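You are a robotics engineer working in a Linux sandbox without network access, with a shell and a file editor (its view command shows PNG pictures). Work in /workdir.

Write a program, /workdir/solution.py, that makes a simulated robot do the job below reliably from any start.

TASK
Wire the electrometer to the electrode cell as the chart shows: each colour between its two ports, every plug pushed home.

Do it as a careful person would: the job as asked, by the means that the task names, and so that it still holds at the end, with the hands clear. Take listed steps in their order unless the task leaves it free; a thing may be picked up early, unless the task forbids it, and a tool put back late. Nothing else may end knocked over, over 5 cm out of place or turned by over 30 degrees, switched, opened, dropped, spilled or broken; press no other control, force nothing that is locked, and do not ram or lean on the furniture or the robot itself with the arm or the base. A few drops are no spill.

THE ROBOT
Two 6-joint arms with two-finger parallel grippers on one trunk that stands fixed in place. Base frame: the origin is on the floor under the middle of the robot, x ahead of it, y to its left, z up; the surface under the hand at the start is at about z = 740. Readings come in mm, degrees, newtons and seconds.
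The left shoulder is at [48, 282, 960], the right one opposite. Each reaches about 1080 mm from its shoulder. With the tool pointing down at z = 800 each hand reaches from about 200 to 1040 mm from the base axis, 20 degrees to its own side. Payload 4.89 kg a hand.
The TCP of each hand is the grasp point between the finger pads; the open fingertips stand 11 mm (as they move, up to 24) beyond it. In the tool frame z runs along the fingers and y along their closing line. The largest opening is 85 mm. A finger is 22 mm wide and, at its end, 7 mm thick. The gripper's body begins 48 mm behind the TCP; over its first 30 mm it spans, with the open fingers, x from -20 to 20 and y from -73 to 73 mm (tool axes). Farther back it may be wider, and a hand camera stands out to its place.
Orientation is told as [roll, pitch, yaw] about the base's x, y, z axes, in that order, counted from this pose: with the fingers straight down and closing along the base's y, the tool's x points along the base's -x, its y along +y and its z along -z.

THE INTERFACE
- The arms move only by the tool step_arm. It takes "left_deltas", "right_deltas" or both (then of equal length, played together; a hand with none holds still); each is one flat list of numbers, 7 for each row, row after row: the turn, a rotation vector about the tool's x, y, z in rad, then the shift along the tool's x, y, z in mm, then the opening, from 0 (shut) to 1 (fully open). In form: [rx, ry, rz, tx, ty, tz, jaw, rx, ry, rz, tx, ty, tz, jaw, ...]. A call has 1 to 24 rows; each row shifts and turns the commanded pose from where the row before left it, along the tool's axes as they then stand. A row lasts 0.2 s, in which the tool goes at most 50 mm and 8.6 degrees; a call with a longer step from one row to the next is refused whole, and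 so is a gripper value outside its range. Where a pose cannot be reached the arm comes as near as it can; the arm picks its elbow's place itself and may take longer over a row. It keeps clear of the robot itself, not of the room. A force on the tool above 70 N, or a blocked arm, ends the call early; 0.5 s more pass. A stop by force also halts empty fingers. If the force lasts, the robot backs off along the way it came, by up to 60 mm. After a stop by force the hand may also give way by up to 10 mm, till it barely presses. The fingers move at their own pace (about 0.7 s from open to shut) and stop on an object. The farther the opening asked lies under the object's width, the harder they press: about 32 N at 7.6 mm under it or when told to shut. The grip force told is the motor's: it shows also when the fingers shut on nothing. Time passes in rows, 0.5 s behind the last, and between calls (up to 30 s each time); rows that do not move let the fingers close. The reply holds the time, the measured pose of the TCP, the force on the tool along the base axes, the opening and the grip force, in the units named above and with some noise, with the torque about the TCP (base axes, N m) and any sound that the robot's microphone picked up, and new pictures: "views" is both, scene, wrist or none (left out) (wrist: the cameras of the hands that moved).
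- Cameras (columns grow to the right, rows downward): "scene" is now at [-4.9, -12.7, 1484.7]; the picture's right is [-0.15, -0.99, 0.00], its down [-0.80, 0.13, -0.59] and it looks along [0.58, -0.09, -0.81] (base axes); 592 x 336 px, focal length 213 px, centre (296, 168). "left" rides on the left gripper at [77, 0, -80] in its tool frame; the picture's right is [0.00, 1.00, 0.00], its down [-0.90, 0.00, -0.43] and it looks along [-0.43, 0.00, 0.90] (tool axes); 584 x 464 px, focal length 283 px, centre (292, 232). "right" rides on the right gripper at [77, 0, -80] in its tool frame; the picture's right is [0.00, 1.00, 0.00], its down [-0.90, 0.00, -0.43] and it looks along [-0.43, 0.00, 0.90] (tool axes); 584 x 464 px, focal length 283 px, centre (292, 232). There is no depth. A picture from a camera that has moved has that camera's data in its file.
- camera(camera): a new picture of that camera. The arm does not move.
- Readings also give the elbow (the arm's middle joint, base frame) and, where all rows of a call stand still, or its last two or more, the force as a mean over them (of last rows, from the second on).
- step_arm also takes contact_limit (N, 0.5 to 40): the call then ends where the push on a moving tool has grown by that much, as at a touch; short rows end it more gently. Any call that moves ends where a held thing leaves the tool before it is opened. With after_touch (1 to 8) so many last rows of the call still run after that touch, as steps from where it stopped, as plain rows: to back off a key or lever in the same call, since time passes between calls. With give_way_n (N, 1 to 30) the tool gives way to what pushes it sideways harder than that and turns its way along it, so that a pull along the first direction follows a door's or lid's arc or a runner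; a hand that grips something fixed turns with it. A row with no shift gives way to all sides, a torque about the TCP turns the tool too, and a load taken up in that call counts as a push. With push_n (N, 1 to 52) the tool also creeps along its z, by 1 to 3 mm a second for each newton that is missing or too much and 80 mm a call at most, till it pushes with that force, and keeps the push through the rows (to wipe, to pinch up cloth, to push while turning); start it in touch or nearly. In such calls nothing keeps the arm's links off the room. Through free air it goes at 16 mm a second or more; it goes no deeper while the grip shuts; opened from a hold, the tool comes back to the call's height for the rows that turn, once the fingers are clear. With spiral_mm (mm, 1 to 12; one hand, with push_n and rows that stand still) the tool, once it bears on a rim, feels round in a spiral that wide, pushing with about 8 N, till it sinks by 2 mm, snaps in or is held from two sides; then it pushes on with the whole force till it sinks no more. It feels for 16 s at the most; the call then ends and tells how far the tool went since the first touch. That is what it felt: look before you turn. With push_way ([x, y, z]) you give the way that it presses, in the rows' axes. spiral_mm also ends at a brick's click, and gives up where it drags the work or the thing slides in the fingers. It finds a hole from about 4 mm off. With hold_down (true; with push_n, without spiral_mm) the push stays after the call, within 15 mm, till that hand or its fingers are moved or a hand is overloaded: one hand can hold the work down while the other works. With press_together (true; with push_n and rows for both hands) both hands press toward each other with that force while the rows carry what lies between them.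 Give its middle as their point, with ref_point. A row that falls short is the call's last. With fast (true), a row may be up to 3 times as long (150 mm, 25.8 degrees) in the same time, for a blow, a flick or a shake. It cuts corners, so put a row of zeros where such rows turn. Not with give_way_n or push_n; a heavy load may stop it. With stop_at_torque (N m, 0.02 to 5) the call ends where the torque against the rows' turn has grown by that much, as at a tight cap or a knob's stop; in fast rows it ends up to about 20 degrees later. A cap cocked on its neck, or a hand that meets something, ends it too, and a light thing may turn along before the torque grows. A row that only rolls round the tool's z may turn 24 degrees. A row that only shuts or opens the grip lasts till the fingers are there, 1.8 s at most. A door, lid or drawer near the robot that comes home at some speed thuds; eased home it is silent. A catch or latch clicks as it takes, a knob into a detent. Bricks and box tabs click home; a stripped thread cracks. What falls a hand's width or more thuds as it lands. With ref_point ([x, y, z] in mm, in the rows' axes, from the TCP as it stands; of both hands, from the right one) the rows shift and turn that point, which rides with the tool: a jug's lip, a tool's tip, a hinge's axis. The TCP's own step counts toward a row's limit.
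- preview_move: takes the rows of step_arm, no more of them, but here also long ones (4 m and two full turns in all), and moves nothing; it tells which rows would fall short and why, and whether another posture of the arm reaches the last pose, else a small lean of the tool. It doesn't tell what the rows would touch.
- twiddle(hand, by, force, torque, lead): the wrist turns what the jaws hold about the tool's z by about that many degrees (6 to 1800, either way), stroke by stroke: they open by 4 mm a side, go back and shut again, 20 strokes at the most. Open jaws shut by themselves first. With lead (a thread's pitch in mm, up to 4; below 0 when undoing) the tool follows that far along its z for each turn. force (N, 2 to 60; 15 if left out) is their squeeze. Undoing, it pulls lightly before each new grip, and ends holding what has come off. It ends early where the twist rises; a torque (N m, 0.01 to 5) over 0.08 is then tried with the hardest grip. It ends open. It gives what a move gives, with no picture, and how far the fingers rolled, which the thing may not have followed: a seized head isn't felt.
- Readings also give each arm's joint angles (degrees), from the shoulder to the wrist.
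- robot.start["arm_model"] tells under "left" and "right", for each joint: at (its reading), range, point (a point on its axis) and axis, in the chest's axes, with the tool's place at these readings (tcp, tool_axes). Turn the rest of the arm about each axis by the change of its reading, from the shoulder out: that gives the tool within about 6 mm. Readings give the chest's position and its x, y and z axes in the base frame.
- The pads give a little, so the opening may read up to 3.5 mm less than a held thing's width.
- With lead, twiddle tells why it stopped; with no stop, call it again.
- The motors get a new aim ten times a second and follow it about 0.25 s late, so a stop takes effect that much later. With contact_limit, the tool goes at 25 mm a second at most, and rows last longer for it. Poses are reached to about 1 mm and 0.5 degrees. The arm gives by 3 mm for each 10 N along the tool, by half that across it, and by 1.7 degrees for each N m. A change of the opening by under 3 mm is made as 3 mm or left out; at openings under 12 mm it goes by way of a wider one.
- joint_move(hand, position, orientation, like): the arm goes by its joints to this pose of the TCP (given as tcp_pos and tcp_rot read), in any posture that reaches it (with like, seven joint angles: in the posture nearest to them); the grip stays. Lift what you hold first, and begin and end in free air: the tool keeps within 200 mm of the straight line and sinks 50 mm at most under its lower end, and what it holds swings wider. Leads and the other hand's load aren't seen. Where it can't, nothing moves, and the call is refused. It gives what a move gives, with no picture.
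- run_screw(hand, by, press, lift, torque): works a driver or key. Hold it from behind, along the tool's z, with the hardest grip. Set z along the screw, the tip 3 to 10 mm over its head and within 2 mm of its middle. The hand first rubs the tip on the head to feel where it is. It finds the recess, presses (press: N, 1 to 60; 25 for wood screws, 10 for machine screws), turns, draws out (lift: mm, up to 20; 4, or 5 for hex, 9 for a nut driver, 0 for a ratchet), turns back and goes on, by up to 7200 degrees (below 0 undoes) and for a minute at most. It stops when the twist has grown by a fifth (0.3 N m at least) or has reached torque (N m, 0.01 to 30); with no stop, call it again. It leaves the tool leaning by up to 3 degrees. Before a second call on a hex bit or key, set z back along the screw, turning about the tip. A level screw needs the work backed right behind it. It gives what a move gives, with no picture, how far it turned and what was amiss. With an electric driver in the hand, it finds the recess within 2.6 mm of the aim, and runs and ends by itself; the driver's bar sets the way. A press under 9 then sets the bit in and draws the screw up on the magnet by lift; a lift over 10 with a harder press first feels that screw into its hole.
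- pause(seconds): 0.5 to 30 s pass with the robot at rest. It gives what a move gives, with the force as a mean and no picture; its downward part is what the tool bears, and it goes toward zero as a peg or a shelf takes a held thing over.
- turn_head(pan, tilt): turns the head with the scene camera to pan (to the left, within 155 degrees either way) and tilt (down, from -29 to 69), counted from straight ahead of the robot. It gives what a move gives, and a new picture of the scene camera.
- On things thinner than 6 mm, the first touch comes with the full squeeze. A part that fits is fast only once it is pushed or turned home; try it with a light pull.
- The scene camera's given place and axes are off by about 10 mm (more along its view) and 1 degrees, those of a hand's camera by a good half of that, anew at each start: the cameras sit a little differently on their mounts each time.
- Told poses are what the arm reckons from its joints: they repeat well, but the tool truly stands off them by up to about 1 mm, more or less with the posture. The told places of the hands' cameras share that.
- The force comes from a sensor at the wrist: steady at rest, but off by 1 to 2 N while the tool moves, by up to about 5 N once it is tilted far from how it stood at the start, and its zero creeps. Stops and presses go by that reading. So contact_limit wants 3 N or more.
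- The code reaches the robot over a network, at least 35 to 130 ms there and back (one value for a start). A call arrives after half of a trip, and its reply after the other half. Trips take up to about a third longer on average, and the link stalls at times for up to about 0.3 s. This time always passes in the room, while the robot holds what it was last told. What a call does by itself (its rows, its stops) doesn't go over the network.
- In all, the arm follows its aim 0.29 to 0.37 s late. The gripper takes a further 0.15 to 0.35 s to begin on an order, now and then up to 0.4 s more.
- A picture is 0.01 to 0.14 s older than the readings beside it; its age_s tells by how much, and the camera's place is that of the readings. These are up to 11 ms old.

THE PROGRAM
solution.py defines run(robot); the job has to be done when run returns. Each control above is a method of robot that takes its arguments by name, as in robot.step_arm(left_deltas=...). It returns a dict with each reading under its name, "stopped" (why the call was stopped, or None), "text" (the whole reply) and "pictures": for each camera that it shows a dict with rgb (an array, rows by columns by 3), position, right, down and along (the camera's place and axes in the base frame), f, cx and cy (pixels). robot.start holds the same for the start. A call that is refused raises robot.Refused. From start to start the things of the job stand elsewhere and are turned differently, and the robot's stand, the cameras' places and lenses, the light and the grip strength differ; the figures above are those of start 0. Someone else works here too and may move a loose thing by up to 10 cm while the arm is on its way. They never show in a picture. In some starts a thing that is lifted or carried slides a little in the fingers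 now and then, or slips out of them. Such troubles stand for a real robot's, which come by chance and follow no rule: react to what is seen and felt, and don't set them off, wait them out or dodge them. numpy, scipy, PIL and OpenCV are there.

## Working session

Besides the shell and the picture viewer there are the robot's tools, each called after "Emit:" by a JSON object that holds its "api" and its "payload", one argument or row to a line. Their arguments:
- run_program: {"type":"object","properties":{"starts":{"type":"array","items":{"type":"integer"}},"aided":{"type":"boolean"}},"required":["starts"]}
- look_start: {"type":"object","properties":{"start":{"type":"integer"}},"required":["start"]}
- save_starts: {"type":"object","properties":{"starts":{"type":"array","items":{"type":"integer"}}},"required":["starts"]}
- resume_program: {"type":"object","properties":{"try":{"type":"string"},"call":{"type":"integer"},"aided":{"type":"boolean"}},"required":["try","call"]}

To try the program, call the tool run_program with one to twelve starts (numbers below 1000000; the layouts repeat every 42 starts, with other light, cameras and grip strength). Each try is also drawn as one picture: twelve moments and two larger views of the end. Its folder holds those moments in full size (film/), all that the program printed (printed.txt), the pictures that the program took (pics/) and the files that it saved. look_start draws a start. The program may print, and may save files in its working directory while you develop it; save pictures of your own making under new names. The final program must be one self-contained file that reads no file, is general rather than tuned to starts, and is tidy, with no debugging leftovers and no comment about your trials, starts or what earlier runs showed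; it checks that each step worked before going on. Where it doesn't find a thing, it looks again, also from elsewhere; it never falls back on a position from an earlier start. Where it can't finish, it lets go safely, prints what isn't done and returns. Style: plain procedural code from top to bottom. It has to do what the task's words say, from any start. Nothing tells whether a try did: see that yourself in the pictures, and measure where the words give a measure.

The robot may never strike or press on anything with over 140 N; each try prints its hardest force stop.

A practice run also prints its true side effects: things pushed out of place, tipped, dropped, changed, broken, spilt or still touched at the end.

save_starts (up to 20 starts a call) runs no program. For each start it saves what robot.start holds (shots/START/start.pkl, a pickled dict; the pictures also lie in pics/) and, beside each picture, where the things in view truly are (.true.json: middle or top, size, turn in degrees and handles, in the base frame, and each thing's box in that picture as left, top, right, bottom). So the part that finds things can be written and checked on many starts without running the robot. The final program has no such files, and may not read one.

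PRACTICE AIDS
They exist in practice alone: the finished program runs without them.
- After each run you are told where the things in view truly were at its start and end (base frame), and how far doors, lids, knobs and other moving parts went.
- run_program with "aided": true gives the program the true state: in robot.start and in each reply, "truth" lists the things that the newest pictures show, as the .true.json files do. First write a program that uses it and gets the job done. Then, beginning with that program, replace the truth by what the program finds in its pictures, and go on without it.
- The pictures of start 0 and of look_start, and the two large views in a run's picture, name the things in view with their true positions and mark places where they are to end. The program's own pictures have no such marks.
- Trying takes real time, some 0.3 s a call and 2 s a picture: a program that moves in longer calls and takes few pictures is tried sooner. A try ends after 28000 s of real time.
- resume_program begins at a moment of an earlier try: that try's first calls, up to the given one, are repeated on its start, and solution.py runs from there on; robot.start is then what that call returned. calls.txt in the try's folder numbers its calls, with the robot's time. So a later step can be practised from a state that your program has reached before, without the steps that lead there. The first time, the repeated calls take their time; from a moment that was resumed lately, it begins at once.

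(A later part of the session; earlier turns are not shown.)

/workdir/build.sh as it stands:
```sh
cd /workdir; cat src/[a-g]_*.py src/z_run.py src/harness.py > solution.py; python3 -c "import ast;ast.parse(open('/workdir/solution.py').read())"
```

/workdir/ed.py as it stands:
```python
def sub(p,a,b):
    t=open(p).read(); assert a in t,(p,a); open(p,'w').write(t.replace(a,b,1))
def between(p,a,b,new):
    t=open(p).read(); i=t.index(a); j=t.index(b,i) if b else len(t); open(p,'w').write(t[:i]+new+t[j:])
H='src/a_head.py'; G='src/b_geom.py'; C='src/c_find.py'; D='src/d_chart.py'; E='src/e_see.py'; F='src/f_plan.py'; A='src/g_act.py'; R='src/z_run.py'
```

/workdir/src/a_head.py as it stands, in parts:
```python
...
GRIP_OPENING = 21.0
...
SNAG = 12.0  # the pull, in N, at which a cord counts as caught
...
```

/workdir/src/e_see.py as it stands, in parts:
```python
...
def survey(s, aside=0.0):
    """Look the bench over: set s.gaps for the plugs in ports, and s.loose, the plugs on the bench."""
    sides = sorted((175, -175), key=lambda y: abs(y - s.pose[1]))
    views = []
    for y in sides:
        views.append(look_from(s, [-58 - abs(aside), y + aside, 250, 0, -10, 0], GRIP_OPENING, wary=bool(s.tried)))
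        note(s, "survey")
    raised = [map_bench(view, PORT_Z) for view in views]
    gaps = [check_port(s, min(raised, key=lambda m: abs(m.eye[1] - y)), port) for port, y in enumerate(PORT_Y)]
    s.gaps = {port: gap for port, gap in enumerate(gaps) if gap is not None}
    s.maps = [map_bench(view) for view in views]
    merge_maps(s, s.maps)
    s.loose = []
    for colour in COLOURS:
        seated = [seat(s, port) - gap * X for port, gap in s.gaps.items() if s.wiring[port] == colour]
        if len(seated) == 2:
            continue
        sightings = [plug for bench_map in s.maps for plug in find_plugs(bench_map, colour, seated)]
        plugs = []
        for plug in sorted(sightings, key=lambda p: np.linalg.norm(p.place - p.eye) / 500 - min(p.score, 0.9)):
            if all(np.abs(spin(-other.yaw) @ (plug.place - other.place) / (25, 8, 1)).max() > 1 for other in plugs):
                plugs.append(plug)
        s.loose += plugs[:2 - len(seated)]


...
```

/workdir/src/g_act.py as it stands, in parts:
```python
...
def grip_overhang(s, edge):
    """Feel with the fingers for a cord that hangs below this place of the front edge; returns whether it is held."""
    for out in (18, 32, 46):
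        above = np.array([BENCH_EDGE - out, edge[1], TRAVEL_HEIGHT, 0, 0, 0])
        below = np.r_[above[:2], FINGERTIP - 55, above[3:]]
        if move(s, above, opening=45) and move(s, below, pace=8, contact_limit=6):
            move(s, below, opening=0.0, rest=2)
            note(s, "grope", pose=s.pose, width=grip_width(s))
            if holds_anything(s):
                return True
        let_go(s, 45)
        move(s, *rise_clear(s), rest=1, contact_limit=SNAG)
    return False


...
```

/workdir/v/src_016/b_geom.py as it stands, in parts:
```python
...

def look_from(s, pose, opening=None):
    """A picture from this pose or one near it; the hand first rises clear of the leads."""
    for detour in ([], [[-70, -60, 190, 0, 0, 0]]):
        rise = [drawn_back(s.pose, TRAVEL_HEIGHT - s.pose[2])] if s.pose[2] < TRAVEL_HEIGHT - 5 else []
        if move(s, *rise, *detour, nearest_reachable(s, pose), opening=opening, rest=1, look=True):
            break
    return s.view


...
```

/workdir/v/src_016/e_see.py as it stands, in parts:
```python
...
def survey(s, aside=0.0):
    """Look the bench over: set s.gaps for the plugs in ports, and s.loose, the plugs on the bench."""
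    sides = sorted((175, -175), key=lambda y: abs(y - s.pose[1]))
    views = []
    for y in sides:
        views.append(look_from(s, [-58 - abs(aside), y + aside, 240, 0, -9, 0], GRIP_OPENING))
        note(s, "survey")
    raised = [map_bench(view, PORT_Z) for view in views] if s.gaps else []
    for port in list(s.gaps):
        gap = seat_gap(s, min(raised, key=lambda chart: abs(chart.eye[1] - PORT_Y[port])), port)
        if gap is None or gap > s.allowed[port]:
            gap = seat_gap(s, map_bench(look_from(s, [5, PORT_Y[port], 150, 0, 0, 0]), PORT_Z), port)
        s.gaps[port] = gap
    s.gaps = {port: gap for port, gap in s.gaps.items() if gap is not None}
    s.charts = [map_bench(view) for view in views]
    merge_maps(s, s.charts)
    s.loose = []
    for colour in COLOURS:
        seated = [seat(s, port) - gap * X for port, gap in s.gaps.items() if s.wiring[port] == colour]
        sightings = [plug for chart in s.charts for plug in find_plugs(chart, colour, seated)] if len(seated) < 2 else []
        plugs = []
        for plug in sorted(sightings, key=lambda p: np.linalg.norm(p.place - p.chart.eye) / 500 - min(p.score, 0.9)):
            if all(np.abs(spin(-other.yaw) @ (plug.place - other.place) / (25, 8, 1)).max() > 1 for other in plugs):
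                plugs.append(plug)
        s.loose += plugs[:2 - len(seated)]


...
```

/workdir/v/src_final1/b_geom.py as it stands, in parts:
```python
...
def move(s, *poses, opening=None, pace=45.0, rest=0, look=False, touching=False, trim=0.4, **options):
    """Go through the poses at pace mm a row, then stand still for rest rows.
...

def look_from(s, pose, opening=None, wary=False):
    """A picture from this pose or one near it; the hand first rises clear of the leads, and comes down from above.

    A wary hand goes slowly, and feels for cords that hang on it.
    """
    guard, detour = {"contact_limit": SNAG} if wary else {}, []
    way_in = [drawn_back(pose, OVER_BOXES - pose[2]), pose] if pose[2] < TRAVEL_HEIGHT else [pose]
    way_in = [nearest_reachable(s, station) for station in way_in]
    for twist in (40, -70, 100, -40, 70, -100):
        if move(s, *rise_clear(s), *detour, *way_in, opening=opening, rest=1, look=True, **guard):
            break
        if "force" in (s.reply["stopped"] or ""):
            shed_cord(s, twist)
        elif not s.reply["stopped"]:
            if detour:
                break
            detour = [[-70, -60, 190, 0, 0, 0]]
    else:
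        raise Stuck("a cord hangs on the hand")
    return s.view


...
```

```bash
cd /workdir && cat off.py; cat t35.py; ls runs/025_start30/pics | head -8; cat runs/025_start30/pics/010_left.json | head -30
```

```text
from lg import *
import json,time
num=lambda f:int(f.split('/')[-1].split('_')[0])
def loadpic(f):
    p=json.load(open(f[:-3]+'json')); p={k:(np.array(v) if isinstance(v,list) else v) for k,v in p.items()}
    p['rgb']=cv2.imread(f)[...,::-1].copy(); return p
def setview(s,f,width=21):
    p=loadpic(f); s.picture=p; s.view=S.make_view(s,p,s.mount)
    cam=np.column_stack([p['right'],p['down'],p['along']]); a=np.arcsin(0.4335)
    ct=np.array([[0,-np.cos(a),-np.sin(a)],[1,0,0],[0,-np.sin(a),np.cos(a)]])
    ax=cam@ct.T; place=p['position']-ax@np.array([77,0,-80.])
    r,pi,y=S.Rotation.from_matrix(ax@S.TOOL_DOWN).as_euler('xyz',degrees=True)
    s.reply={'left_tcp_pos':place,'left_tcp_rot':[r,pi,y],'left_grip_width':width,'t':0}
    s.view.hidden=S.finger_mask(s,s.view); s.pose=np.zeros(6); s.pose=S.hand_pose(s); return s.view
def prepare(run):
    fs=sorted(glob.glob(f'runs/{run}/pics/*_left.png'),key=num); fs=[f for f in fs if num(f)>0]
    st={c:loadpic(glob.glob(f'runs/{run}/pics/000_{c}.png')[0]) for c in ('scene','left','right') if glob.glob(f'runs/{run}/pics/000_{c}.png')}
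    s=NS(mount=np.zeros(6),hand='left',gaps={},loose=[],tried=[],allowed={},pushes={},setbacks=[0]*10)
    it=iter(fs)
    S.look_from=lambda s,pose,opening=None,wary=False: setview(s,next(it),85)
    S.choose_hand=lambda s:setattr(s,'pose',np.zeros(6)); S.note=lambda *a,**k:None
    s.robot=NS(start={'pictures':st,'head pan, tilt':(0,0)})
    S.find_bench(s); S.calibrate(s); S.read_chart(s)
    return s,list(it)
if __name__=='__main__':
    for run in sys.argv[1:]:
        s,rest=prepare(run)
        print(run,s.origin.round(1),round(s.yaw,2),'mount',s.mount[:3].round(1),np.degrees(s.mount[3:]).round(2),'next',num(rest[0]),'ports',s.ports[[0,4,5,9]].round(1).tolist())
from off import *
run=sys.argv[1]; s,rest=prepare(run); a,b=int(sys.argv[2]),int(sys.argv[3])
out=[]
S.note=lambda s,tag,**k: out.append('%d:%.1f/%.1f/s%.2f'%(k['port'],k['gap'],k['aside'],k['score']))
tiles=[]
for f in rest:
    if a<=num(f)<=b:
        v=setview(s,f); m=S.map_bench(v,S.PORT_Z); out.clear()
        for p in range(10):
            if abs(S.PORT_Y[p]-v.eye[1])<150: S.seat_gap(s,m,p)
        print(num(f),s.pose.round(0),' '.join(o for o in out if float(o.split('s')[-1])>0.2))
        im=cv2.resize(cv2.rotate(bgr(v.rgb),cv2.ROTATE_180),None,fx=0.46,fy=0.46,interpolation=cv2.INTER_AREA)
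        cv2.putText(im,str(num(f)),(4,200),0,0.5,(255,0,255),1); tiles.append(im)
while len(tiles)%6: tiles.append(tiles[0]*0)
cv2.imwrite('v/a.png',np.vstack([np.hstack(tiles[i:i+6]) for i in range(0,len(tiles),6)]))
000_left.json
000_left.png
000_right.json
000_right.png
000_scene.json
000_scene.png
003_left.json
003_left.png
{"position": [450.0, 391.1, 906.0], "right": [0.0084, 1.0, 0.0018], "down": [0.8144, -0.0079, 0.5802], "along": [0.5801, -0.0033, -0.8145], "f": 283.1, "cx": 292.0, "cy": 232.0, "age_s": 0.025}
```

```bash
cd /workdir && python3 - <<'EOF'
import re
L=[l.split() for l in open('runs/025_start30/calls.txt')]
t=0
out=[]
for l in L:
    out.append('%s:%.1f'%(l[0],float(l[1])-t)+('' if l[3]=='step_arm' else l[3][0])); t=float(l[1])
print(' '.join(out))
EOF
python3 t35.py 025_start30 0 300 | head -120
```

```text
1:11.6 2:2.9 3:3.5 4:2.4 5:3.2 6:4.6 7:3.2 8:2.2 9:2.7 10:2.5 11:2.2 12:2.2 13:4.8 14:2.6 15:9.4 16:3.1 17:1.7 18:19.4 19:1.2 20:1.8 21:1.2 22:1.4 23:1.8 24:8.9 25:15.0 26:3.3 27:6.4 28:2.7 29:1.8 30:1.2 31:1.0 32:1.7 33:8.8 34:15.0 35:11.5 36:3.0 37:1.8 38:10.2 39:1.3 40:1.8 41:1.2 42:1.4 43:1.0 44:1.6 45:9.1 46:15.0 47:10.3 48:3.0 49:2.0 50:8.6 51:1.4 52:1.4 53:12.3 54:15.0 55:10.2 56:3.0 57:2.0 58:2.7 59:7.6 60:1.2 61:1.9 62:1.2 63:1.4 64:1.0 65:1.6 66:9.7 67:15.1 68:12.6 69:3.3 70:1.8 71:6.8 72:1.4 73:1.6 74:12.3 75:15.0 76:10.0 77:3.0 78:1.8 79:2.7 80:6.4 81:1.3 82:1.4 83:11.7 84:15.1 85:10.3 86:2.7 87:1.8 88:10.1 89:1.4 90:12.0 91:15.0 92:9.2 93:3.1 94:2.0 95:9.3 96:1.1 97:1.9 98:1.2 99:1.4 100:1.0 101:1.6 102:9.7 103:15.0 104:10.4 105:2.9 106:2.0 107:9.8 108:1.3 109:14.1 110:15.0 111:5.3 112:3.0 113:2.0 114:11.1 115:1.2 116:1.8 117:1.2 118:1.4 119:1.0 120:1.6 121:8.8 122:15.1 123:8.3 124:3.3 125:1.7 126:8.2 127:1.4 128:1.4 129:11.0 130:15.0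 131:9.5 132:3.1 133:1.8 134:9.7 135:1.4 136:1.4 137:12.8 138:15.0 139:7.8 140:3.0 141:2.3 142:18.6 143:1.3 144:1.7 145:1.2 146:1.4 147:1.6 148:10.6 149:15.1 150:2.6 151:6.1 152:3.1 153:1.8 154:2.7 155:17.0 156:1.2 157:1.8 158:1.2 159:1.4 160:1.0 161:1.5 162:9.1 163:15.0 164:5.4 165:3.0 166:1.7 167:14.6 168:1.6 169:1.6 170:11.9 171:15.1 172:7.3 173:3.2 174:1.8 175:8.4 176:1.2 177:1.8 178:1.2 179:1.4 180:1.0 181:1.6 182:9.1 183:15.0 184:7.1 185:3.0 186:1.8 187:15.8 188:1.4 189:1.4 190:10.7 191:15.0 192:8.1 193:2.2 194:3.1 195:1.8 196:8.3 197:3.4 198:1.2 199:1.8 200:1.2 201:1.4 202:1.6 203:10.7 204:15.0 205:8.5 206:1.6 207:3.0 208:1.8 209:7.5 210:5.1 211:1.6 212:1.8 213:12.2 214:15.0 215:3.1 216:3.7 217:2.7 218:2.7 219:1.2 220:1.6 221:9.7 222:15.0 223:4.9 224:6.2 225:1.7 226:8.2 227:1.7 228:15.0 229:5.3 230:6.1 231:1.7 232:4.3 233:8.6 234:2.2 235:15.0 236:5.1 237:1.9 238:2.7 239:1.8 240:1.9 241:7.5 242:22.3 243:24.4 244:6.6 245:1.2 246:1.8 247:1.3 248:1.4 249:1.0 250:1.5 251:9.1 252:15.0 253:4.3 254:6.3 255:1.8 256:3.2 257:1.9 258:7.5 259:2.0 260:2.0 261:9.4 262:1.4 263:1.4 264:11.2 265:15.0 266:7.8 267:3.3 268:1.9 269:8.6 270:1.4 271:1.8 272:11.0 273:15.1 274:6.5 275:3.4 276:2.0 277:8.2 278:1.4 279:1.8 280:11.5 281:15.1 282:6.9 283:3.4 284:2.4 285:10.0 286:1.2 287:1.8 288:2.0 289:1.2 290:1.2 291:1.2 292:1.1 293:1.4 294:1.0 295:1.6 296:10.8 297:15.1 298:9.4
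18 [ -57. -175.  249.   -0.  -10.    0.] 
20 [-57. 176. 250.   0. -10.  -0.] 4:13.5/11.9/s0.91
21 [-200.  167.   66. -107.   -0.    5.] 
33 [ -57. -174.  249.   -0.  -10.   -0.] 8:1.9/0.2/s0.97
35 [-57. 176. 250.  -0. -10.   0.] 4:11.5/12.6/s0.80
37 [   6. -177.  150.   -0.   -0.    0.] 8:2.3/-0.2/s0.99
38 [ -32. -178.   97.   -0.    8.   -0.] 8:2.3/-0.2/s0.99
46 [ -57. -174.  250.    0.  -10.    0.] 8:0.0/-0.1/s0.97
48 [-58. 176. 250.   0. -10.   0.] 4:9.3/11.6/s0.70
50 [-59. -78.  66.  89.  -0. -10.] 
62 [ -57. -174.  250.    0.  -10.   -0.] 8:-0.1/0.1/s0.97 9:-1.0/-0.2/s1.00
64 [-56. 175. 249.   0. -10.   0.] 4:14.1/11.2/s0.88
66 [ -88. -105.   67.   88.    8.    0.] 8:0.2/-0.1/s1.00
74 [ -57. -175.  249.   -0.  -10.    0.] 8:0.2/-0.0/s0.97 9:-1.2/-0.4/s1.00
75 [-57. 175. 250.   0. -10.   0.] 4:9.2/11.2/s0.69
77 [-136.  -39.   67.   87.    0.    5.] 
90 [ -58. -174.  250.    0.  -10.    0.] 6:-0.1/-0.1/s0.97 8:-0.3/0.1/s0.97 9:-1.2/-0.3/s1.00
91 [-58. 176. 249.   0. -10.  -0.] 4:14.4/10.9/s0.91
93 [-107.  -77.   65.   83.   -0.  -10.] 6:0.7/0.4/s0.98 8:0.1/0.3/s0.99
100 [ -58. -174.  250.   -0.  -10.   -0.] 6:-0.0/-0.3/s0.97 8:-0.1/-0.0/s0.98 9:-1.2/-0.5/s1.00
102 [-57. 176. 250.   0. -10.   0.] 4:14.3/9.7/s0.91
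103 [-178.  -36.   70.   83.   -0.    0.] 
111 [ -57. -175.  249.   -0.  -10.    0.] 6:0.3/0.1/s0.97 8:0.1/0.2/s0.97 9:-1.0/-0.3/s1.00
113 [-57. 175. 249.  -0. -10.   0.] 4:9.3/10.8/s0.68
114 [-119. -108.   64.   86.   -0.    0.] 6:0.4/-0.3/s0.98 8:0.2/0.1/s0.99
120 [ -58. -175.  250.   -0.  -10.   -0.] 6:-0.1/-0.3/s0.97 8:0.1/0.2/s0.97 9:-1.0/-0.3/s1.00
122 [-58. 176. 250.  -0. -10.  -0.] 4:11.5/12.6/s0.80
123 [-97. -23.  66.  85.   8.   0.] 6:0.3/-0.1/s1.00
134 [-58. 176. 250.  -0. -10.  -0.] 3:-0.9/0.2/s1.00 4:12.6/12.3/s0.87
136 [ -59. -175.  250.   -0.  -10.   -0.] 6:0.1/-0.2/s0.97 8:0.1/0.3/s0.97 9:-1.0/-0.2/s1.00
137 [-195.  -65.   65.   56.   -0.   -0.] 6:-0.7/-0.1/s1.00
143 [ -58. -175.  249.    0.  -10.   -0.] 6:-0.1/-0.4/s0.98 8:-0.0/0.2/s0.97 9:-1.3/-0.4/s1.00
144 [-57. 176. 250.   0. -10.  -0.] 3:-0.5/0.3/s1.00 4:9.1/10.8/s0.67
146 [-215.  127.   66.   47.    8.    0.] 
156 [-57. 176. 250.   0. -10.  -0.] 1:0.5/0.2/s0.97 3:-0.3/0.4/s1.00 4:14.1/11.0/s0.91
158 [ -57. -175.  250.    0.  -10.    0.] 6:-0.0/-0.2/s0.97 8:-0.0/0.3/s0.97 9:-1.3/-0.3/s0.99
159 [-161.  -39.   69.   40.   -0.    0.] 
166 [ -57. -174.  249.    0.  -10.   -0.] 6:-0.2/-0.4/s0.97 8:0.2/0.1/s0.97 9:-0.9/-0.6/s0.99
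167 [-57. 176. 250.   0. -10.  -0.] 1:0.3/0.3/s0.96 3:-0.5/0.4/s1.00 4:7.6/8.5/s0.60
168 [-95. 216.  70.  95.  -0.  -0.] 1:0.2/0.1/s0.99
175 [-58. 175. 249.   0. -10.   0.] 1:0.4/0.4/s0.96 3:-0.6/0.4/s1.00 4:9.3/11.1/s0.67
176 [ -58. -174.  250.    0.  -10.   -0.] 6:0.0/-0.4/s0.97 8:-0.0/0.2/s0.97 9:-1.0/-0.3/s1.00
178 [-154.  297.   67.  110.    8.    0.] 
187 [ -57. -174.  250.    0.  -10.   -0.] 5:0.1/-0.5/s0.94 6:-0.1/-0.5/s0.97 8:-0.0/0.0/s0.98 9:-1.3/-0.6/s1.00
189 [-57. 176. 249.   0. -10.  -0.] 1:0.7/0.5/s0.96 3:0.0/0.4/s1.00 4:9.3/10.8/s0.68
190 [  6.  92. 150.   0.  -0.   0.] 1:0.6/-0.3/s0.94 3:0.0/-0.3/s1.00 4:2.3/5.3/s0.36 5:0.8/-0.3/s0.92
191 [-128.  -79.   65.    4.    8.   -0.] 
203 [-57. 175. 250.   0. -10.   0.] 0:-0.0/0.4/s0.97 1:0.4/0.4/s0.97 3:-0.7/0.5/s1.00 4:11.3/12.2/s0.78
204 [ -57. -175.  250.    0.  -10.    0.] 5:0.0/-0.3/s0.94 6:0.0/-0.3/s0.97 8:0.2/-0.2/s0.97 9:-0.9/-0.5/s1.00
205 [-62.  28.  66. -74.   0.   5.] 3:-1.6/-0.0/s1.00 4:12.8/15.3/s0.66
212 [-58. 175. 250.  -0. -10.  -0.] 0:-0.3/0.0/s0.98 1:0.3/0.0/s0.98 3:-1.0/-0.1/s1.00 4:-12.9/12.3/s0.21
213 [ -59. -175.  250.   -0.  -10.   -0.] 5:-0.1/-0.4/s0.94 6:-0.2/-0.2/s0.98 8:0.3/0.2/s0.97 9:-1.2/-0.3/s1.00
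214 [-129.  208.   66.   89.    8.   -0.] 0:-0.8/-0.5/s0.86 1:-0.1/0.0/s0.99
225 [-58. 175. 249.   0. -10.   0.] 0:-0.2/0.4/s0.97 1:0.5/0.4/s0.97 2:1.1/0.3/s0.97 3:-0.6/0.1/s1.00
226 [ -57. -175.  249.    0.  -10.    0.] 5:0.2/-0.7/s0.93 6:-0.1/-0.5/s0.97 8:-0.1/-0.2/s0.97 9:-1.2/-0.4/s1.00
227 [ -13.    3.   65. -100.   -0.    0.] 3:1.4/-0.9/s0.99
234 [-57. 176. 249.   0. -10.   0.] 0:0.2/0.1/s0.98 1:0.4/0.1/s0.98 2:0.5/0.3/s0.97 3:-0.4/-0.3/s1.00
235 [ -57. -175.  249.    0.  -10.    0.] 5:0.3/-0.5/s0.92 6:0.0/-0.3/s0.98 8:0.1/-0.3/s0.97 9:-1.3/-0.6/s1.00
237 [-168.  162.   67. -151.    8.   -0.] 
248 [-57. 176. 249.   0. -10.  -0.] 0:-0.3/0.3/s0.97 1:0.3/0.2/s0.97 2:-0.0/0.4/s0.97 3:-0.3/-0.0/s0.99 4:0.0/-0.0/s0.96
249 [ -57. -175.  250.    0.  -10.   -0.] 5:0.1/-0.4/s0.93 6:0.1/-0.2/s0.98 8:-0.2/-0.1/s0.96 9:-1.1/-0.3/s1.00
251 [-109.  200.   65. -180.   -0.   -0.] 0:1.0/0.4/s0.98 1:1.1/0.4/s1.00 2:1.2/0.5/s0.96
259 [-58. 175. 249.   0. -10.   0.] 0:-0.1/0.1/s0.97 1:0.4/0.1/s0.98 2:0.3/0.2/s0.97 3:3.0/-0.1/s0.97 4:0.1/-0.3/s0.96
260 [ -59. -174.  250.    0.  -10.   -0.] 5:0.3/-0.4/s0.93 6:-0.0/-0.4/s0.97 8:0.2/0.0/s0.97 9:-0.8/-0.4/s1.00
261 [  6.  92. 150.   0.  -0.   0.] 0:0.7/-0.6/s0.90 1:0.5/-0.3/s0.96 2:0.3/-0.2/s0.98 3:2.8/-0.3/s0.99 4:0.5/0.3/s0.99 5:0.6/0.2/s0.96
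262 [-32.  92.  98.   0.   8.   0.] 0:-0.2/-0.7/s0.89 1:0.2/-0.4/s0.98 2:0.1/-0.2/s0.99 3:-0.6/-0.4/s0.96 4:-0.8/-0.2/s0.98 5:0.2/-0.0/s0.96
267 [-58. 175. 249.  -0. -10.   0.] 0:-0.1/0.2/s0.97 1:0.3/0.2/s0.98 2:0.2/0.4/s0.97 3:-0.8/0.3/s1.00 4:0.1/-0.5/s0.95
268 [ -58. -175.  249.   -0.  -10.    0.] 5:0.0/-0.5/s0.93 6:-0.0/-0.3/s0.97 8:0.2/-0.1/s0.97 9:-1.2/-0.4/s1.00
270 [-33. 170. 149.  -0.  -0.   0.] 0:-0.4/0.2/s0.98 1:0.0/0.3/s0.99 2:0.4/0.3/s0.96 3:-0.8/0.5/s1.00 4:0.2/-0.1/s0.98
272 [-113.  169.   65. -172.   -0.   -0.] 0:1.0/0.2/s0.98 1:1.0/0.4/s0.99 2:0.9/0.1/s0.98 3:0.6/2.0/s1.00
274 [-57. 175. 249.   0. -10.   0.] 0:-0.2/0.3/s0.97 1:0.3/0.2/s0.97 2:0.1/0.4/s0.97 3:-0.8/0.3/s1.00 4:-0.1/-0.4/s0.95
275 [ -57. -175.  249.    0.  -10.    0.] 5:0.1/-0.5/s0.93 6:0.0/-0.5/s0.97 8:0.1/-0.3/s0.96 9:-1.3/-0.8/s1.00
276 [-32. 169. 149.   0.  -0.  -0.] 0:-0.4/0.1/s0.98 1:0.2/0.2/s0.99 2:0.3/0.2/s0.96 3:-1.0/0.4/s1.00 4:0.2/-0.2/s0.97
278 [-114.  179.   66. -172.   -0.   10.] 0:0.9/0.6/s0.98 1:1.0/0.5/s0.99 2:1.2/0.7/s0.94 3:0.7/2.3/s0.96
281 [-56. 174. 248.   0. -11.   0.] 0:0.2/0.6/s0.97 1:0.4/0.3/s0.98 2:0.1/0.5/s0.97 3:-0.6/0.5/s1.00 4:0.0/-0.4/s0.95
283 [ -57. -176.  249.    0.  -11.   -0.] 5:0.1/-0.3/s0.93 6:-0.1/-0.4/s0.98 8:0.3/-0.1/s0.97 9:-1.2/-0.3/s1.00
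284 [-24. 160. 149.   0.  -0.  -0.] 0:0.3/0.2/s0.98 1:0.5/-0.1/s0.99 2:0.5/-0.0/s0.95 3:-0.1/-0.4/s1.00 4:0.5/-0.6/s0.99
285 [-29.  49.  97.  -0.   8.   0.] 1:0.2/-0.9/s0.93 2:0.7/-0.4/s0.98 3:-3.6/-0.2/s0.98 4:0.2/-0.5/s0.97 5:0.2/-0.3/s0.94 6:-0.3/-0.1/s0.99
300 [ -57. -174.  249.    0.  -10.    0.] 5:0.1/-0.6/s0.93 6:-3.5/0.0/s0.93 7:-0.1/-0.2/s0.96 8:0.1/-0.2/s0.97 9:-1.0/-0.7/s0.99
```

```bash
cd /workdir && python3 - <<'EOF'
from ed import *
sub(G,'''def look_from(s, pose, opening=None, wary=False):''','''def look_from(s, pose, opening=None):''')
sub(G,'''    A wary hand goes slowly, and feels for cords that hang on it.
    """
    guard, detour = {"contact_limit": SNAG} if wary else {}, []
''','''    A hand that has been among the leads goes slowly, and feels for cords that hang on it.
    """
    guard, detour = {"contact_limit": SNAG} if s.tried else {}, []
''')
sub(E,''', GRIP_OPENING, wary=bool(s.tried)))''',''', GRIP_OPENING))''')
sub(A,'''        if move(s, above, opening=45) and move(s, below, pace=8, contact_limit=6):''','''        if move(s, above, opening=45, contact_limit=SNAG) and move(s, below, pace=8, contact_limit=6):''')
EOF
grep -n "wary" src/*; python3 final.py; sh build.sh; cat mkexp.py | head -40
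```

```text
unused top: set()
attrs never read: set()
1417 lines; longest 120 ; over 120: 0
from lg import *
run,call,body=sys.argv[1],int(sys.argv[2]),sys.argv[3]
L=load(run); n=[n for n in notes(L) if n['call']<=call][-1]; st=[m for m in notes(L,'step') if m['call']<=call]
h=[m for m in notes(L,'inhand') if m['call']<=call]
base=''.join(open(f).read() for f in sorted(glob.glob('src/[a-g]_*.py')))+open('src/z_run.py').read()
pre='''
def restore(robot):
    robot.start.setdefault("arm_model",%r); robot.start.setdefault("chest position",%r)
    s=SimpleNamespace(robot=robot,reply=robot.start,mount=np.array(%r),heard=[],wiring=%r,gaps=%r,loose=[],tried=[],setbacks=[0]*10,allowed={k:HOME_GAP for k in range(10)},pushes={k:0 for k in range(10)},
        origin=np.array(%r),yaw=%r,ports=np.array(%r))
    take_hand(s,"left")
'''%(L[0]['reply']['arm_model'],list(L[0]['reply']['chest position']),n['mount'].tolist(),st[-1]['wiring'],{k:float(v) for k,v in st[-1]['gaps'].items()},n['origin'].tolist(),float(n['yaw']),n['ports'].tolist())
if h: pre+='    s.held=SimpleNamespace(offset=np.array(%r),tilt=%r); s.port=%d\n'%(h[-1]['held']['offset'].tolist(),float(h[-1]['held']['tilt']),h[-1]['port'])
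pre+='    return s\n'
open('solution.py','w').write(base+pre+open(body).read()+open('src/harness.py').read())
```

Emit:
{"api": "run_program", "payload": {
  "starts": [32,30,74,72,39,31,34,43,77,78,80,83],
  "aided": true
}}

```text
start 32: the program ran to its end; ended at 1469 s after 268 calls; force stops 0; side effects: none; picture: runs/027_start32/film.png
truly, at the start (base frame, mm): red test lead middle [711.0, 184.0, 743.0]; red plug middle [604.0, 64.0, 746.0], turned -59.0 degrees; red plug middle [580.0, 90.0, 746.0], turned 147.0 degrees; white test lead middle [488.0, -241.0, 744.0]; white plug middle [581.0, -108.0, 746.0], turned -37.0 degrees; white plug middle [609.0, -142.0, 747.0], turned -71.0 degrees; blue test lead middle [693.0, 88.0, 743.0]; blue plug middle [791.0, 214.0, 746.0], turned 135.0 degrees; blue plug middle [818.0, 192.0, 746.0], turned -36.0 degrees; green test lead middle [411.0, -236.0, 743.0]; green plug middle [449.0, -76.0, 746.0], turned 98.0 degrees; green plug middle [483.0, -96.0, 746.0], turned -27.0 degrees; yellow test lead middle [770.0, 87.0, 743.0]; yellow plug middle [673.0, -42.0, 746.0], turned 159.0 degrees; yellow plug middle [647.0, -17.0, 746.0], turned 146.0 degrees
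truly, at the end (base frame, mm): red test lead middle [556.0, -10.0, 760.0]; red plug middle [510.0, -235.0, 778.0], turned -134.0 degrees; white test lead middle [495.0, -61.0, 759.0]; white plug middle [479.0, -266.0, 778.0], turned -136.0 degrees; white plug middle [701.0, -45.0, 778.0], turned 46.0 degrees; blue test lead middle [580.0, 15.0, 766.0]; blue plug middle [601.0, -144.0, 778.0], turned -127.0 degrees; green test lead middle [583.0, 25.0, 756.0]; green plug middle [570.0, -175.0, 778.0], turned -129.0 degrees; yellow test lead middle [589.0, -43.0, 776.0]; yellow plug middle [670.0, -75.0, 778.0], turned 44.0 degrees; yellow plug middle [540.0, -205.0, 778.0], turned 44.0 degrees; dial thermometer middle [929.0, 201.0, 791.0], turned -135.0 degrees
All ten plugs are home.
real 1753 cpu 105

start 30: the program ran to its end; ended at 1163 s after 196 calls; force stops 0; side effects: none; picture: runs/027_start30/film.png
truly, at the start (base frame, mm): red test lead middle [408.0, 820.0, 743.0]; red plug middle [421.0, 664.0, 746.0], turned -32.0 degrees; red plug middle [389.0, 678.0, 746.0], turned 162.0 degrees; white test lead middle [520.0, 292.0, 743.0]; white plug middle [503.0, 453.0, 746.0], turned 173.0 degrees; white plug middle [539.0, 453.0, 746.0], turned 40.0 degrees; blue test lead middle [432.0, 610.0, 743.0]; blue plug middle [457.0, 744.0, 746.0], turned 174.0 degrees; blue plug middle [493.0, 747.0, 746.0], turned 11.0 degrees; green test lead middle [424.0, 334.0, 743.0]; green plug middle [412.0, 495.0, 746.0], turned 171.0 degrees; green plug middle [448.0, 493.0, 746.0], turned 169.0 degrees; yellow test lead middle [507.0, 702.0, 743.0]; yellow plug middle [569.0, 553.0, 746.0], turned -147.0 degrees; yellow plug middle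 [534.0, 543.0, 746.0], turned -156.0 degrees; dial thermometer middle [565.0, 949.0, 791.0], turned -90.0 degrees
truly, at the end (base frame, mm): red test lead middle [476.0, 526.0, 758.0]; red plug middle [577.0, 700.0, 778.0], turned 78.0 degrees; white test lead middle [464.0, 489.0, 758.0]; white plug middle [577.0, 614.0, 778.0], turned 89.0 degrees; blue test lead middle [446.0, 586.0, 760.0]; blue plug middle [577.0, 473.0, 778.0], turned 89.0 degrees; blue plug middle [577.0, 657.0, 778.0], turned 89.0 degrees; green test lead middle [455.0, 553.0, 757.0]; green plug middle [577.0, 743.0, 778.0], turned -86.0 degrees; green plug middle [577.0, 430.0, 778.0], turned -86.0 degrees; yellow test lead middle [532.0, 563.0, 770.0]; yellow plug middle [577.0, 387.0, 778.0], turned 90.0 degrees; yellow plug middle [577.0, 571.0, 778.0], turned 83.0 degrees
All ten plugs are home.
real 1458 cpu 95

start 74: the program ran to its end; ended at 1661 s after 281 calls; force stops 0; side effects: none; picture: runs/027_start74/film.png
truly, at the start (base frame, mm): red test lead middle [711.0, 184.0, 743.0]; red plug middle [604.0, 64.0, 746.0], turned -59.0 degrees; red plug middle [580.0, 90.0, 746.0], turned 147.0 degrees; white test lead middle [488.0, -241.0, 744.0]; white plug middle [581.0, -108.0, 746.0], turned -37.0 degrees; white plug middle [609.0, -142.0, 747.0], turned -71.0 degrees; blue test lead middle [693.0, 88.0, 743.0]; blue plug middle [791.0, 214.0, 746.0], turned 135.0 degrees; blue plug middle [818.0, 192.0, 746.0], turned -36.0 degrees; green test lead middle [411.0, -236.0, 743.0]; green plug middle [449.0, -76.0, 746.0], turned 98.0 degrees; green plug middle [483.0, -95.0, 746.0], turned -27.0 degrees; yellow test lead middle [770.0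, 88.0, 743.0]; yellow plug middle [673.0, -42.0, 746.0], turned 159.0 degrees; yellow plug middle [647.0, -17.0, 746.0], turned 146.0 degrees; dial thermometer middle [929.0, 201.0, 791.0], turned -135.0 degrees
truly, at the end (base frame, mm): red test lead middle [565.0, -42.0, 759.0]; red plug middle [510.0, -235.0, 778.0], turned -124.0 degrees; red plug middle [761.0, 17.0, 778.0], turned -134.0 degrees; white test lead middle [502.0, -62.0, 762.0]; white plug middle [479.0, -266.0, 778.0], turned -136.0 degrees; white plug middle [701.0, -44.0, 778.0], turned 47.0 degrees; blue test lead middle [580.0, 21.0, 757.0]; blue plug middle [601.0, -144.0, 778.0], turned -117.0 degrees; blue plug middle [731.0, -14.0, 778.0], turned 44.0 degrees; green test lead middle [574.0, 5.0, 757.0]; green plug middle [792.0, 47.0, 778.0], turned 39.0 degrees; green plug middle [570.0, -175.0, 778.0], turned 41.0 degrees; yellow test lead middle [620.0, -62.0, 773.0]; yellow plug middle [670.0, -75.0, 778.0], turned 45.0 degrees; yellow plug middle [540.0, -205.0, 778.0], turned 44.0 degrees
All ten plugs are home.
real 1897 cpu 125

start 72: the program ran to its end; ended at 1416 s after 237 calls; force stops 0; side effects: none; picture: runs/027_start72/film.png
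truly, at the start (base frame, mm): red test lead middle [408.0, 820.0, 743.0]; red plug middle [422.0, 664.0, 746.0], turned -32.0 degrees; red plug middle [389.0, 678.0, 746.0], turned 162.0 degrees; white test lead middle [520.0, 292.0, 743.0]; white plug middle [503.0, 453.0, 746.0], turned 173.0 degrees; white plug middle [539.0, 453.0, 746.0], turned 40.0 degrees; blue test lead middle [432.0, 610.0, 743.0]; blue plug middle [458.0, 744.0, 746.0], turned 174.0 degrees; blue plug middle [493.0, 746.0, 746.0], turned 11.0 degrees; green test lead middle [424.0, 334.0, 743.0]; green plug middle [412.0, 495.0, 746.0], turned 171.0 degrees; green plug middle [448.0, 493.0, 746.0], turned 169.0 degrees; yellow test lead middle [507.0, 702.0, 743.0]; yellow plug middle [569.0, 552.0, 746.0], turned -147.0 degrees; yellow plug middle [534.0, 542.0, 746.0], turned -156.0 degrees; dial thermometer middle [566.0, 949.0, 791.0], turned -90.0 degrees
truly, at the end (base frame, mm): red test lead middle [466.0, 518.0, 757.0]; red plug middle [577.0, 700.0, 778.0], turned -90.0 degrees; red plug middle [577.0, 344.0, 778.0], turned -87.0 degrees; white test lead middle [457.0, 475.0, 762.0]; white plug middle [577.0, 614.0, 778.0], turned 89.0 degrees; white plug middle [577.0, 301.0, 778.0], turned 89.0 degrees; blue test lead middle [453.0, 574.0, 757.0]; blue plug middle [577.0, 473.0, 778.0], turned 57.0 degrees; blue plug middle [577.0, 657.0, 778.0], turned 89.0 degrees; green test lead middle [445.0, 574.0, 754.0]; green plug middle [577.0, 743.0, 778.0], turned -96.0 degrees; green plug middle [577.0, 430.0, 778.0], turned 75.0 degrees; yellow test lead middle [481.0, 518.0, 761.0]; yellow plug middle [577.0, 571.0, 778.0], turned -89.0 degrees; yellow plug middle [577.0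, 387.0, 778.0], turned -93.0 degrees
All ten plugs are home.
real 1688 cpu 121

start 39: the program ran to its end; ended at 1256 s after 220 calls; force stops 0; side effects: none; picture: runs/027_start39/film.png
truly, at the start (base frame, mm): red test lead middle [842.0, 348.0, 743.0]; red plug middle [754.0, 212.0, 746.0], turned -47.0 degrees; red plug middle [726.0, 235.0, 746.0], turned 152.0 degrees; white test lead middle [608.0, -120.0, 743.0]; white plug middle [661.0, 32.0, 746.0], turned 155.0 degrees; white plug middle [693.0, 18.0, 746.0], turned 86.0 degrees; blue test lead middle [822.0, 222.0, 743.0]; blue plug middle [923.0, 348.0, 746.0], turned 122.0 degrees; blue plug middle [949.0, 323.0, 746.0], turned -38.0 degrees; green test lead middle [604.0, -17.0, 744.0]; green plug middle [630.0, 145.0, 746.0], turned 165.0 degrees; green plug middle [662.0, 131.0, 746.0], turned 160.0 degrees; yellow test lead middle [902.0, 217.0, 743.0]; yellow plug middle [806.0, 89.0, 746.0], turned 146.0 degrees; yellow plug middle [778.0, 112.0, 746.0], turned 144.0 degrees
truly, at the end (base frame, mm): red test lead middle [705.0, 104.0, 758.0]; red plug middle [651.0, -94.0, 778.0], turned 40.0 degrees; white test lead middle [667.0, 27.0, 762.0]; white plug middle [842.0, 97.0, 778.0], turned -133.0 degrees; white plug middle [621.0, -124.0, 778.0], turned 45.0 degrees; blue test lead middle [705.0, 146.0, 759.0]; blue plug middle [872.0, 127.0, 778.0], turned 40.0 degrees; blue plug middle [743.0, -3.0, 778.0], turned -127.0 degrees; green test lead middle [751.0, 101.0, 765.0]; green plug middle [712.0, -33.0, 778.0], turned 44.0 degrees; yellow test lead middle [724.0, 87.0, 755.0]; yellow plug middle [812.0, 67.0, 778.0], turned -135.0 degrees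; yellow plug middle [682.0, -63.0, 778.0], turned 42.0 degrees
All ten plugs are home.
real 1617 cpu 113

start 31: the program ran to its end; ended at 1386 s after 228 calls; force stops 0; side effects: none; picture: runs/027_start31/film.png
truly, at the start (base frame, mm): red test lead middle [748.0, 228.0, 743.0]; red plug middle [643.0, 106.0, 746.0], turned -58.0 degrees; red plug middle [618.0, 133.0, 746.0], turned 148.0 degrees; white test lead middle [486.0, -231.0, 743.0]; white plug middle [568.0, -92.0, 746.0], turned 134.0 degrees; white plug middle [596.0, -114.0, 746.0], turned 18.0 degrees; blue test lead middle [666.0, 65.0, 744.0]; blue plug middle [791.0, 159.0, 746.0], turned 119.0 degrees; blue plug middle [815.0, 132.0, 746.0], turned -46.0 degrees; green test lead middle [353.0, -87.0, 737.0]; green plug middle [495.0, -11.0, 746.0], turned -71.0 degrees; green plug middle [508.0, -45.0, 746.0], turned -70.0 degrees; yellow test lead middle [796.0, 159.0, 743.0]; yellow plug middle [727.0, 13.0, 746.0], turned 171.0 degrees; yellow plug middle [697.0, 31.0, 746.0], turned 161.0 degrees; air filter middle [928.0, 320.0, 760.0], turned -135.0 degrees
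truly, at the end (base frame, mm): red test lead middle [583.0, 4.0, 760.0]; red plug middle [797.0, 52.0, 778.0], turned -126.0 degrees; white test lead middle [575.0, -113.0, 755.0]; white plug middle [736.0, -9.0, 778.0], turned -115.0 degrees; blue test lead middle [618.0, 24.0, 772.0]; blue plug middle [636.0, -109.0, 778.0], turned -135.0 degrees; blue plug middle [766.0, 21.0, 778.0], turned 44.0 degrees; green test lead middle [642.0, 41.0, 766.0]; green plug middle [606.0, -139.0, 778.0], turned -135.0 degrees; green plug middle [827.0, 82.0, 778.0], turned -132.0 degrees; yellow test lead middle [605.0, -2.0, 764.0]; yellow plug middle [576.0, -169.0, 778.0], turned 44.0 degrees; yellow plug middle [706.0, -39.0, 778.0], turned -114.0 degrees
All ten plugs are home.
real 1737 cpu 113

start 34: the program ran to its end; ended at 1590 s after 273 calls; force stops 0; side effects: none; picture: runs/027_start34/film.png
truly, at the start (base frame, mm): red test lead middle [706.0, 280.0, 743.0]; red plug middle [610.0, 151.0, 746.0], turned -51.0 degrees; red plug middle [584.0, 175.0, 746.0], turned 149.0 degrees; white test lead middle [416.0, -64.0, 743.0]; white plug middle [560.0, 10.0, 746.0], turned -61.0 degrees; white plug middle [572.0, -24.0, 746.0], turned -71.0 degrees; blue test lead middle [746.0, 109.0, 743.0]; blue plug middle [851.0, 232.0, 746.0], turned -8.0 degrees; blue plug middle [876.0, 204.0, 746.0], turned -35.0 degrees; green test lead middle [349.0, -51.0, 743.0]; green plug middle [468.0, 66.0, 746.0], turned 120.0 degrees; green plug middle [474.0, 40.0, 746.0], turned -50.0 degrees; yellow test lead middle [777.0, 170.0, 743.0]; yellow plug middle [679.0, 41.0, 746.0], turned 158.0 degrees; yellow plug middle [653.0, 66.0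, 746.0], turned 147.0 degrees
truly, at the end (base frame, mm): red test lead middle [585.0, 56.0, 758.0]; red plug middle [545.0, -129.0, 778.0], turned -122.0 degrees; white test lead middle [534.0, 41.0, 755.0]; white plug middle [736.0, 62.0, 778.0], turned -134.0 degrees; white plug middle [515.0, -160.0, 778.0], turned -136.0 degrees; blue test lead middle [653.0, 62.0, 758.0]; blue plug middle [636.0, -38.0, 778.0], turned -135.0 degrees; blue plug middle [767.0, 92.0, 778.0], turned -134.0 degrees; green test lead middle [626.0, 98.0, 757.0]; green plug middle [606.0, -68.0, 778.0], turned 38.0 degrees; yellow test lead middle [645.0, 27.0, 778.0]; yellow plug middle [706.0, 31.0, 778.0], turned 45.0 degrees; yellow plug middle [575.0, -99.0, 778.0], turned 44.0 degrees
All ten plugs are home.
real 1970 cpu 117

start 43: the program ran to its end; ended at 1538 s after 247 calls; force stops 0; side effects: none; picture: runs/027_start43/film.png
truly, at the start (base frame, mm): red test lead middle [657.0, 202.0, 743.0]; red plug middle [581.0, 60.0, 746.0], turned -42.0 degrees; red plug middle [551.0, 80.0, 746.0], turned 156.0 degrees; white test lead middle [354.0, -153.0, 743.0]; white plug middle [505.0, -125.0, 746.0], turned -88.0 degrees; white plug middle [521.0, -153.0, 746.0], turned -81.0 degrees; blue test lead middle [684.0, 79.0, 743.0]; blue plug middle [780.0, 206.0, 746.0], turned 130.0 degrees; blue plug middle [809.0, 184.0, 746.0], turned -30.0 degrees; green test lead middle [347.0, -91.0, 739.0]; green plug middle [490.0, -5.0, 746.0], turned -65.0 degrees; green plug middle [494.0, -44.0, 746.0], turned -59.0 degrees; yellow test lead middle [791.0, 68.0, 743.0]; yellow plug middle [678.0, -47.0, 746.0], turned 139.0 degrees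; yellow plug middle [655.0, -19.0, 746.0], turned 135.0 degrees; air filter middle [893.0, 285.0, 760.0], turned -135.0 degrees
truly, at the end (base frame, mm): red test lead middle [576.0, -41.0, 766.0]; red plug middle [761.0, 16.0, 778.0], turned 43.0 degrees; red plug middle [510.0, -235.0, 778.0], turned -134.0 degrees; white test lead middle [518.0, -61.0, 759.0]; white plug middle [701.0, -44.0, 778.0], turned 45.0 degrees; white plug middle [480.0, -266.0, 778.0], turned -135.0 degrees; blue test lead middle [603.0, -8.0, 758.0]; blue plug middle [731.0, -14.0, 778.0], turned 47.0 degrees; blue plug middle [601.0, -144.0, 778.0], turned 40.0 degrees; green test lead middle [603.0, -15.0, 763.0]; green plug middle [792.0, 47.0, 778.0], turned -135.0 degrees; green plug middle [570.0, -174.0, 778.0], turned 45.0 degrees; yellow test lead middle [509.0, -22.0, 757.0]; yellow plug middle [670.0, -75.0, 778.0], turned 44.0 degrees; yellow plug middle [540.0, -205.0, 778.0], turned 42.0 degrees
All ten plugs are home.
real 1844 cpu 105

start 77: the program ran to its end; ended at 1876 s after 300 calls; force stops 0; side effects: none; picture: runs/027_start77/film.png
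truly, at the start (base frame, mm): red test lead middle [482.0, 693.0, 743.0]; red plug middle [478.0, 532.0, 746.0], turned -20.0 degrees; red plug middle [442.0, 537.0, 746.0], turned -171.0 degrees; white test lead middle [589.0, 193.0, 743.0]; white plug middle [560.0, 344.0, 746.0], turned -163.0 degrees; white plug middle [593.0, 356.0, 746.0], turned 35.0 degrees; blue test lead middle [530.0, 592.0, 743.0]; blue plug middle [491.0, 750.0, 747.0], turned -164.0 degrees; blue plug middle [542.0, 753.0, 746.0], turned 17.0 degrees; green test lead middle [517.0, 296.0, 743.0]; green plug middle [546.0, 436.0, 746.0], turned -175.0 degrees; green plug middle [581.0, 442.0, 746.0], turned 26.0 degrees; yellow test lead middle [577.0, 729.0, 743.0]; yellow plug middle [604.0, 570.0, 746.0], turned -152.0 degrees; yellow plug middle [568.0, 568.0, 746.0], turned -166.0 degrees
truly, at the end (base frame, mm): red test lead middle [501.0, 467.0, 759.0]; red plug middle [627.0, 650.0, 778.0], turned 82.0 degrees; white test lead middle [493.0, 413.0, 757.0]; white plug middle [627.0, 564.0, 778.0], turned 89.0 degrees; blue test lead middle [527.0, 553.0, 759.0]; blue plug middle [627.0, 423.0, 778.0], turned -87.0 degrees; blue plug middle [627.0, 607.0, 778.0], turned -89.0 degrees; green test lead middle [507.0, 534.0, 759.0]; green plug middle [627.0, 693.0, 778.0], turned 90.0 degrees; green plug middle [627.0, 380.0, 778.0], turned 86.0 degrees; yellow test lead middle [493.0, 429.0, 763.0]; yellow plug middle [627.0, 521.0, 778.0], turned 93.0 degrees; yellow plug middle [627.0, 337.0, 778.0], turned -91.0 degrees
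All ten plugs are home.
real 2090 cpu 139

start 78: the program ran to its end; ended at 2461 s after 437 calls; force stops 0; side effects: none; picture: runs/027_start78/film.png
truly, at the start (base frame, mm): red test lead middle [401.0, 798.0, 727.0]; red plug middle [464.0, 654.0, 746.0], turned 22.0 degrees; red plug middle [430.0, 641.0, 746.0], turned 22.0 degrees; white test lead middle [541.0, 248.0, 743.0]; white plug middle [547.0, 409.0, 746.0], turned 165.0 degrees; white plug middle [582.0, 404.0, 746.0], turned 32.0 degrees; blue test lead middle [525.0, 655.0, 743.0]; blue plug middle [504.0, 816.0, 746.0], turned 165.0 degrees; blue plug middle [539.0, 817.0, 746.0], turned 11.0 degrees; green test lead middle [451.0, 217.0, 743.0]; green plug middle [426.0, 376.0, 746.0], turned 176.0 degrees; green plug middle [461.0, 378.0, 746.0], turned 43.0 degrees; yellow test lead middle [586.0, 696.0, 743.0]; yellow plug middle [604.0, 535.0, 746.0], turned -170.0 degrees; yellow plug middle [568.0, 535.0, 746.0], turned -175.0 degrees
truly, at the end (base frame, mm): red test lead middle [526.0, 468.0, 761.0]; red plug middle [627.0, 650.0, 778.0], turned 90.0 degrees; white test lead middle [495.0, 404.0, 758.0]; white plug middle [624.0, 564.0, 778.0], turned -94.0 degrees; blue test lead middle [549.0, 484.0, 761.0]; blue plug middle [627.0, 607.0, 778.0], turned 86.0 degrees; blue plug middle [627.0, 423.0, 778.0], turned 86.0 degrees; green test lead middle [603.0, 493.0, 781.0]; green plug middle [627.0, 693.0, 778.0], turned 90.0 degrees; green plug middle [627.0, 380.0, 778.0], turned 87.0 degrees; yellow test lead middle [563.0, 504.0, 771.0]; yellow plug middle [627.0, 337.0, 778.0], turned 90.0 degrees; yellow plug middle [627.0, 521.0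, 778.0], turned 89.0 degrees
All ten plugs are home.
real 2746 cpu 165

start 80: the program ran to its end; ended at 2219 s after 319 calls; force stops 0; side effects: none; picture: runs/027_start80/film.png
truly, at the start (base frame, mm): red test lead middle [749.0, 315.0, 743.0]; red plug middle [643.0, 194.0, 746.0], turned -56.0 degrees; red plug middle [618.0, 221.0, 746.0], turned 144.0 degrees; white test lead middle [536.0, 4.0, 743.0]; white plug middle [670.0, 94.0, 746.0], turned 109.0 degrees; white plug middle [686.0, 62.0, 746.0], turned -9.0 degrees; blue test lead middle [873.0, 235.0, 745.0]; blue plug middle [992.0, 305.0, 746.0], turned 140.0 degrees; blue plug middle [1018.0, 292.0, 746.0], turned -25.0 degrees; green test lead middle [412.0, 48.0, 735.0]; green plug middle [556.0, 119.0, 746.0], turned -73.0 degrees; green plug middle [567.0, 85.0, 746.0], turned -72.0 degrees; yellow test lead middle [899.0, 262.0, 743.0]; yellow plug middle [798.0, 136.0, 746.0], turned 156.0 degrees; yellow plug middle [773.0, 162.0, 746.0], turned 138.0 degrees
truly, at the end (base frame, mm): red test lead middle [670.0, 151.0, 762.0]; red plug middle [616.0, -59.0, 778.0], turned -134.0 degrees; white test lead middle [633.0, 128.0, 754.0]; white plug middle [807.0, 132.0, 778.0], turned 45.0 degrees; white plug middle [586.0, -89.0, 778.0], turned 43.0 degrees; blue test lead middle [733.0, 193.0, 768.0]; blue plug middle [707.0, 33.0, 778.0], turned 42.0 degrees; blue plug middle [837.0, 163.0, 778.0], turned 48.0 degrees; green test lead middle [740.0, 205.0, 770.0]; green plug middle [677.0, 3.0, 778.0], turned 46.0 degrees; yellow test lead middle [685.0, 141.0, 770.0]; yellow plug middle [776.0, 102.0, 778.0], turned -145.0 degrees; yellow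 plug middle [646.0, -28.0, 778.0], turned -135.0 degrees
All ten plugs are home.
real 2868 cpu 221

start 83: the program ran to its end; ended at 2994 s after 511 calls; force stops 0; side effects: none; picture: runs/027_start83/film.png
truly, at the start (base frame, mm): red test lead middle [788.0, 250.0, 743.0]; red plug middle [669.0, 141.0, 746.0], turned -67.0 degrees; red plug middle [648.0, 170.0, 746.0], turned 143.0 degrees; white test lead middle [480.0, -100.0, 744.0]; white plug middle [619.0, -16.0, 746.0], turned -65.0 degrees; white plug middle [634.0, -54.0, 746.0], turned -63.0 degrees; blue test lead middle [780.0, 169.0, 743.0]; blue plug middle [875.0, 300.0, 747.0], turned -113.0 degrees; blue plug middle [902.0, 275.0, 746.0], turned -26.0 degrees; green test lead middle [459.0, -136.0, 743.0]; green plug middle [519.0, 17.0, 746.0], turned 112.0 degrees; green plug middle [560.0, -11.0, 746.0], turned -12.0 degrees; yellow test lead middle [849.0, 149.0, 743.0]; yellow plug middle [744.0, 23.0, 746.0], turned 132.0 degrees; yellow plug middle [724.0, 53.0, 746.0], turned 128.0 degrees
truly, at the end (base frame, mm): red test lead middle [648.0, 71.0, 755.0]; red plug middle [616.0, -129.0, 778.0], turned 21.0 degrees; white test lead middle [635.0, 51.0, 763.0]; white plug middle [807.0, 62.0, 778.0], turned 44.0 degrees; white plug middle [585.0, -160.0, 778.0], turned 46.0 degrees; blue test lead middle [696.0, 93.0, 764.0]; blue plug middle [707.0, -38.0, 778.0], turned 42.0 degrees; blue plug middle [837.0, 92.0, 778.0], turned 36.0 degrees; green test lead middle [686.0, 109.0, 760.0]; green plug middle [677.0, -69.0, 778.0], turned 43.0 degrees; yellow test lead middle [700.0, 31.0, 779.0]; yellow plug middle [776.0, 31.0, 778.0],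 turned 45.0 degrees; yellow plug middle [646.0, -99.0, 778.0], turned -135.0 degrees
All ten plugs are home.
real 3294 cpu 184
```

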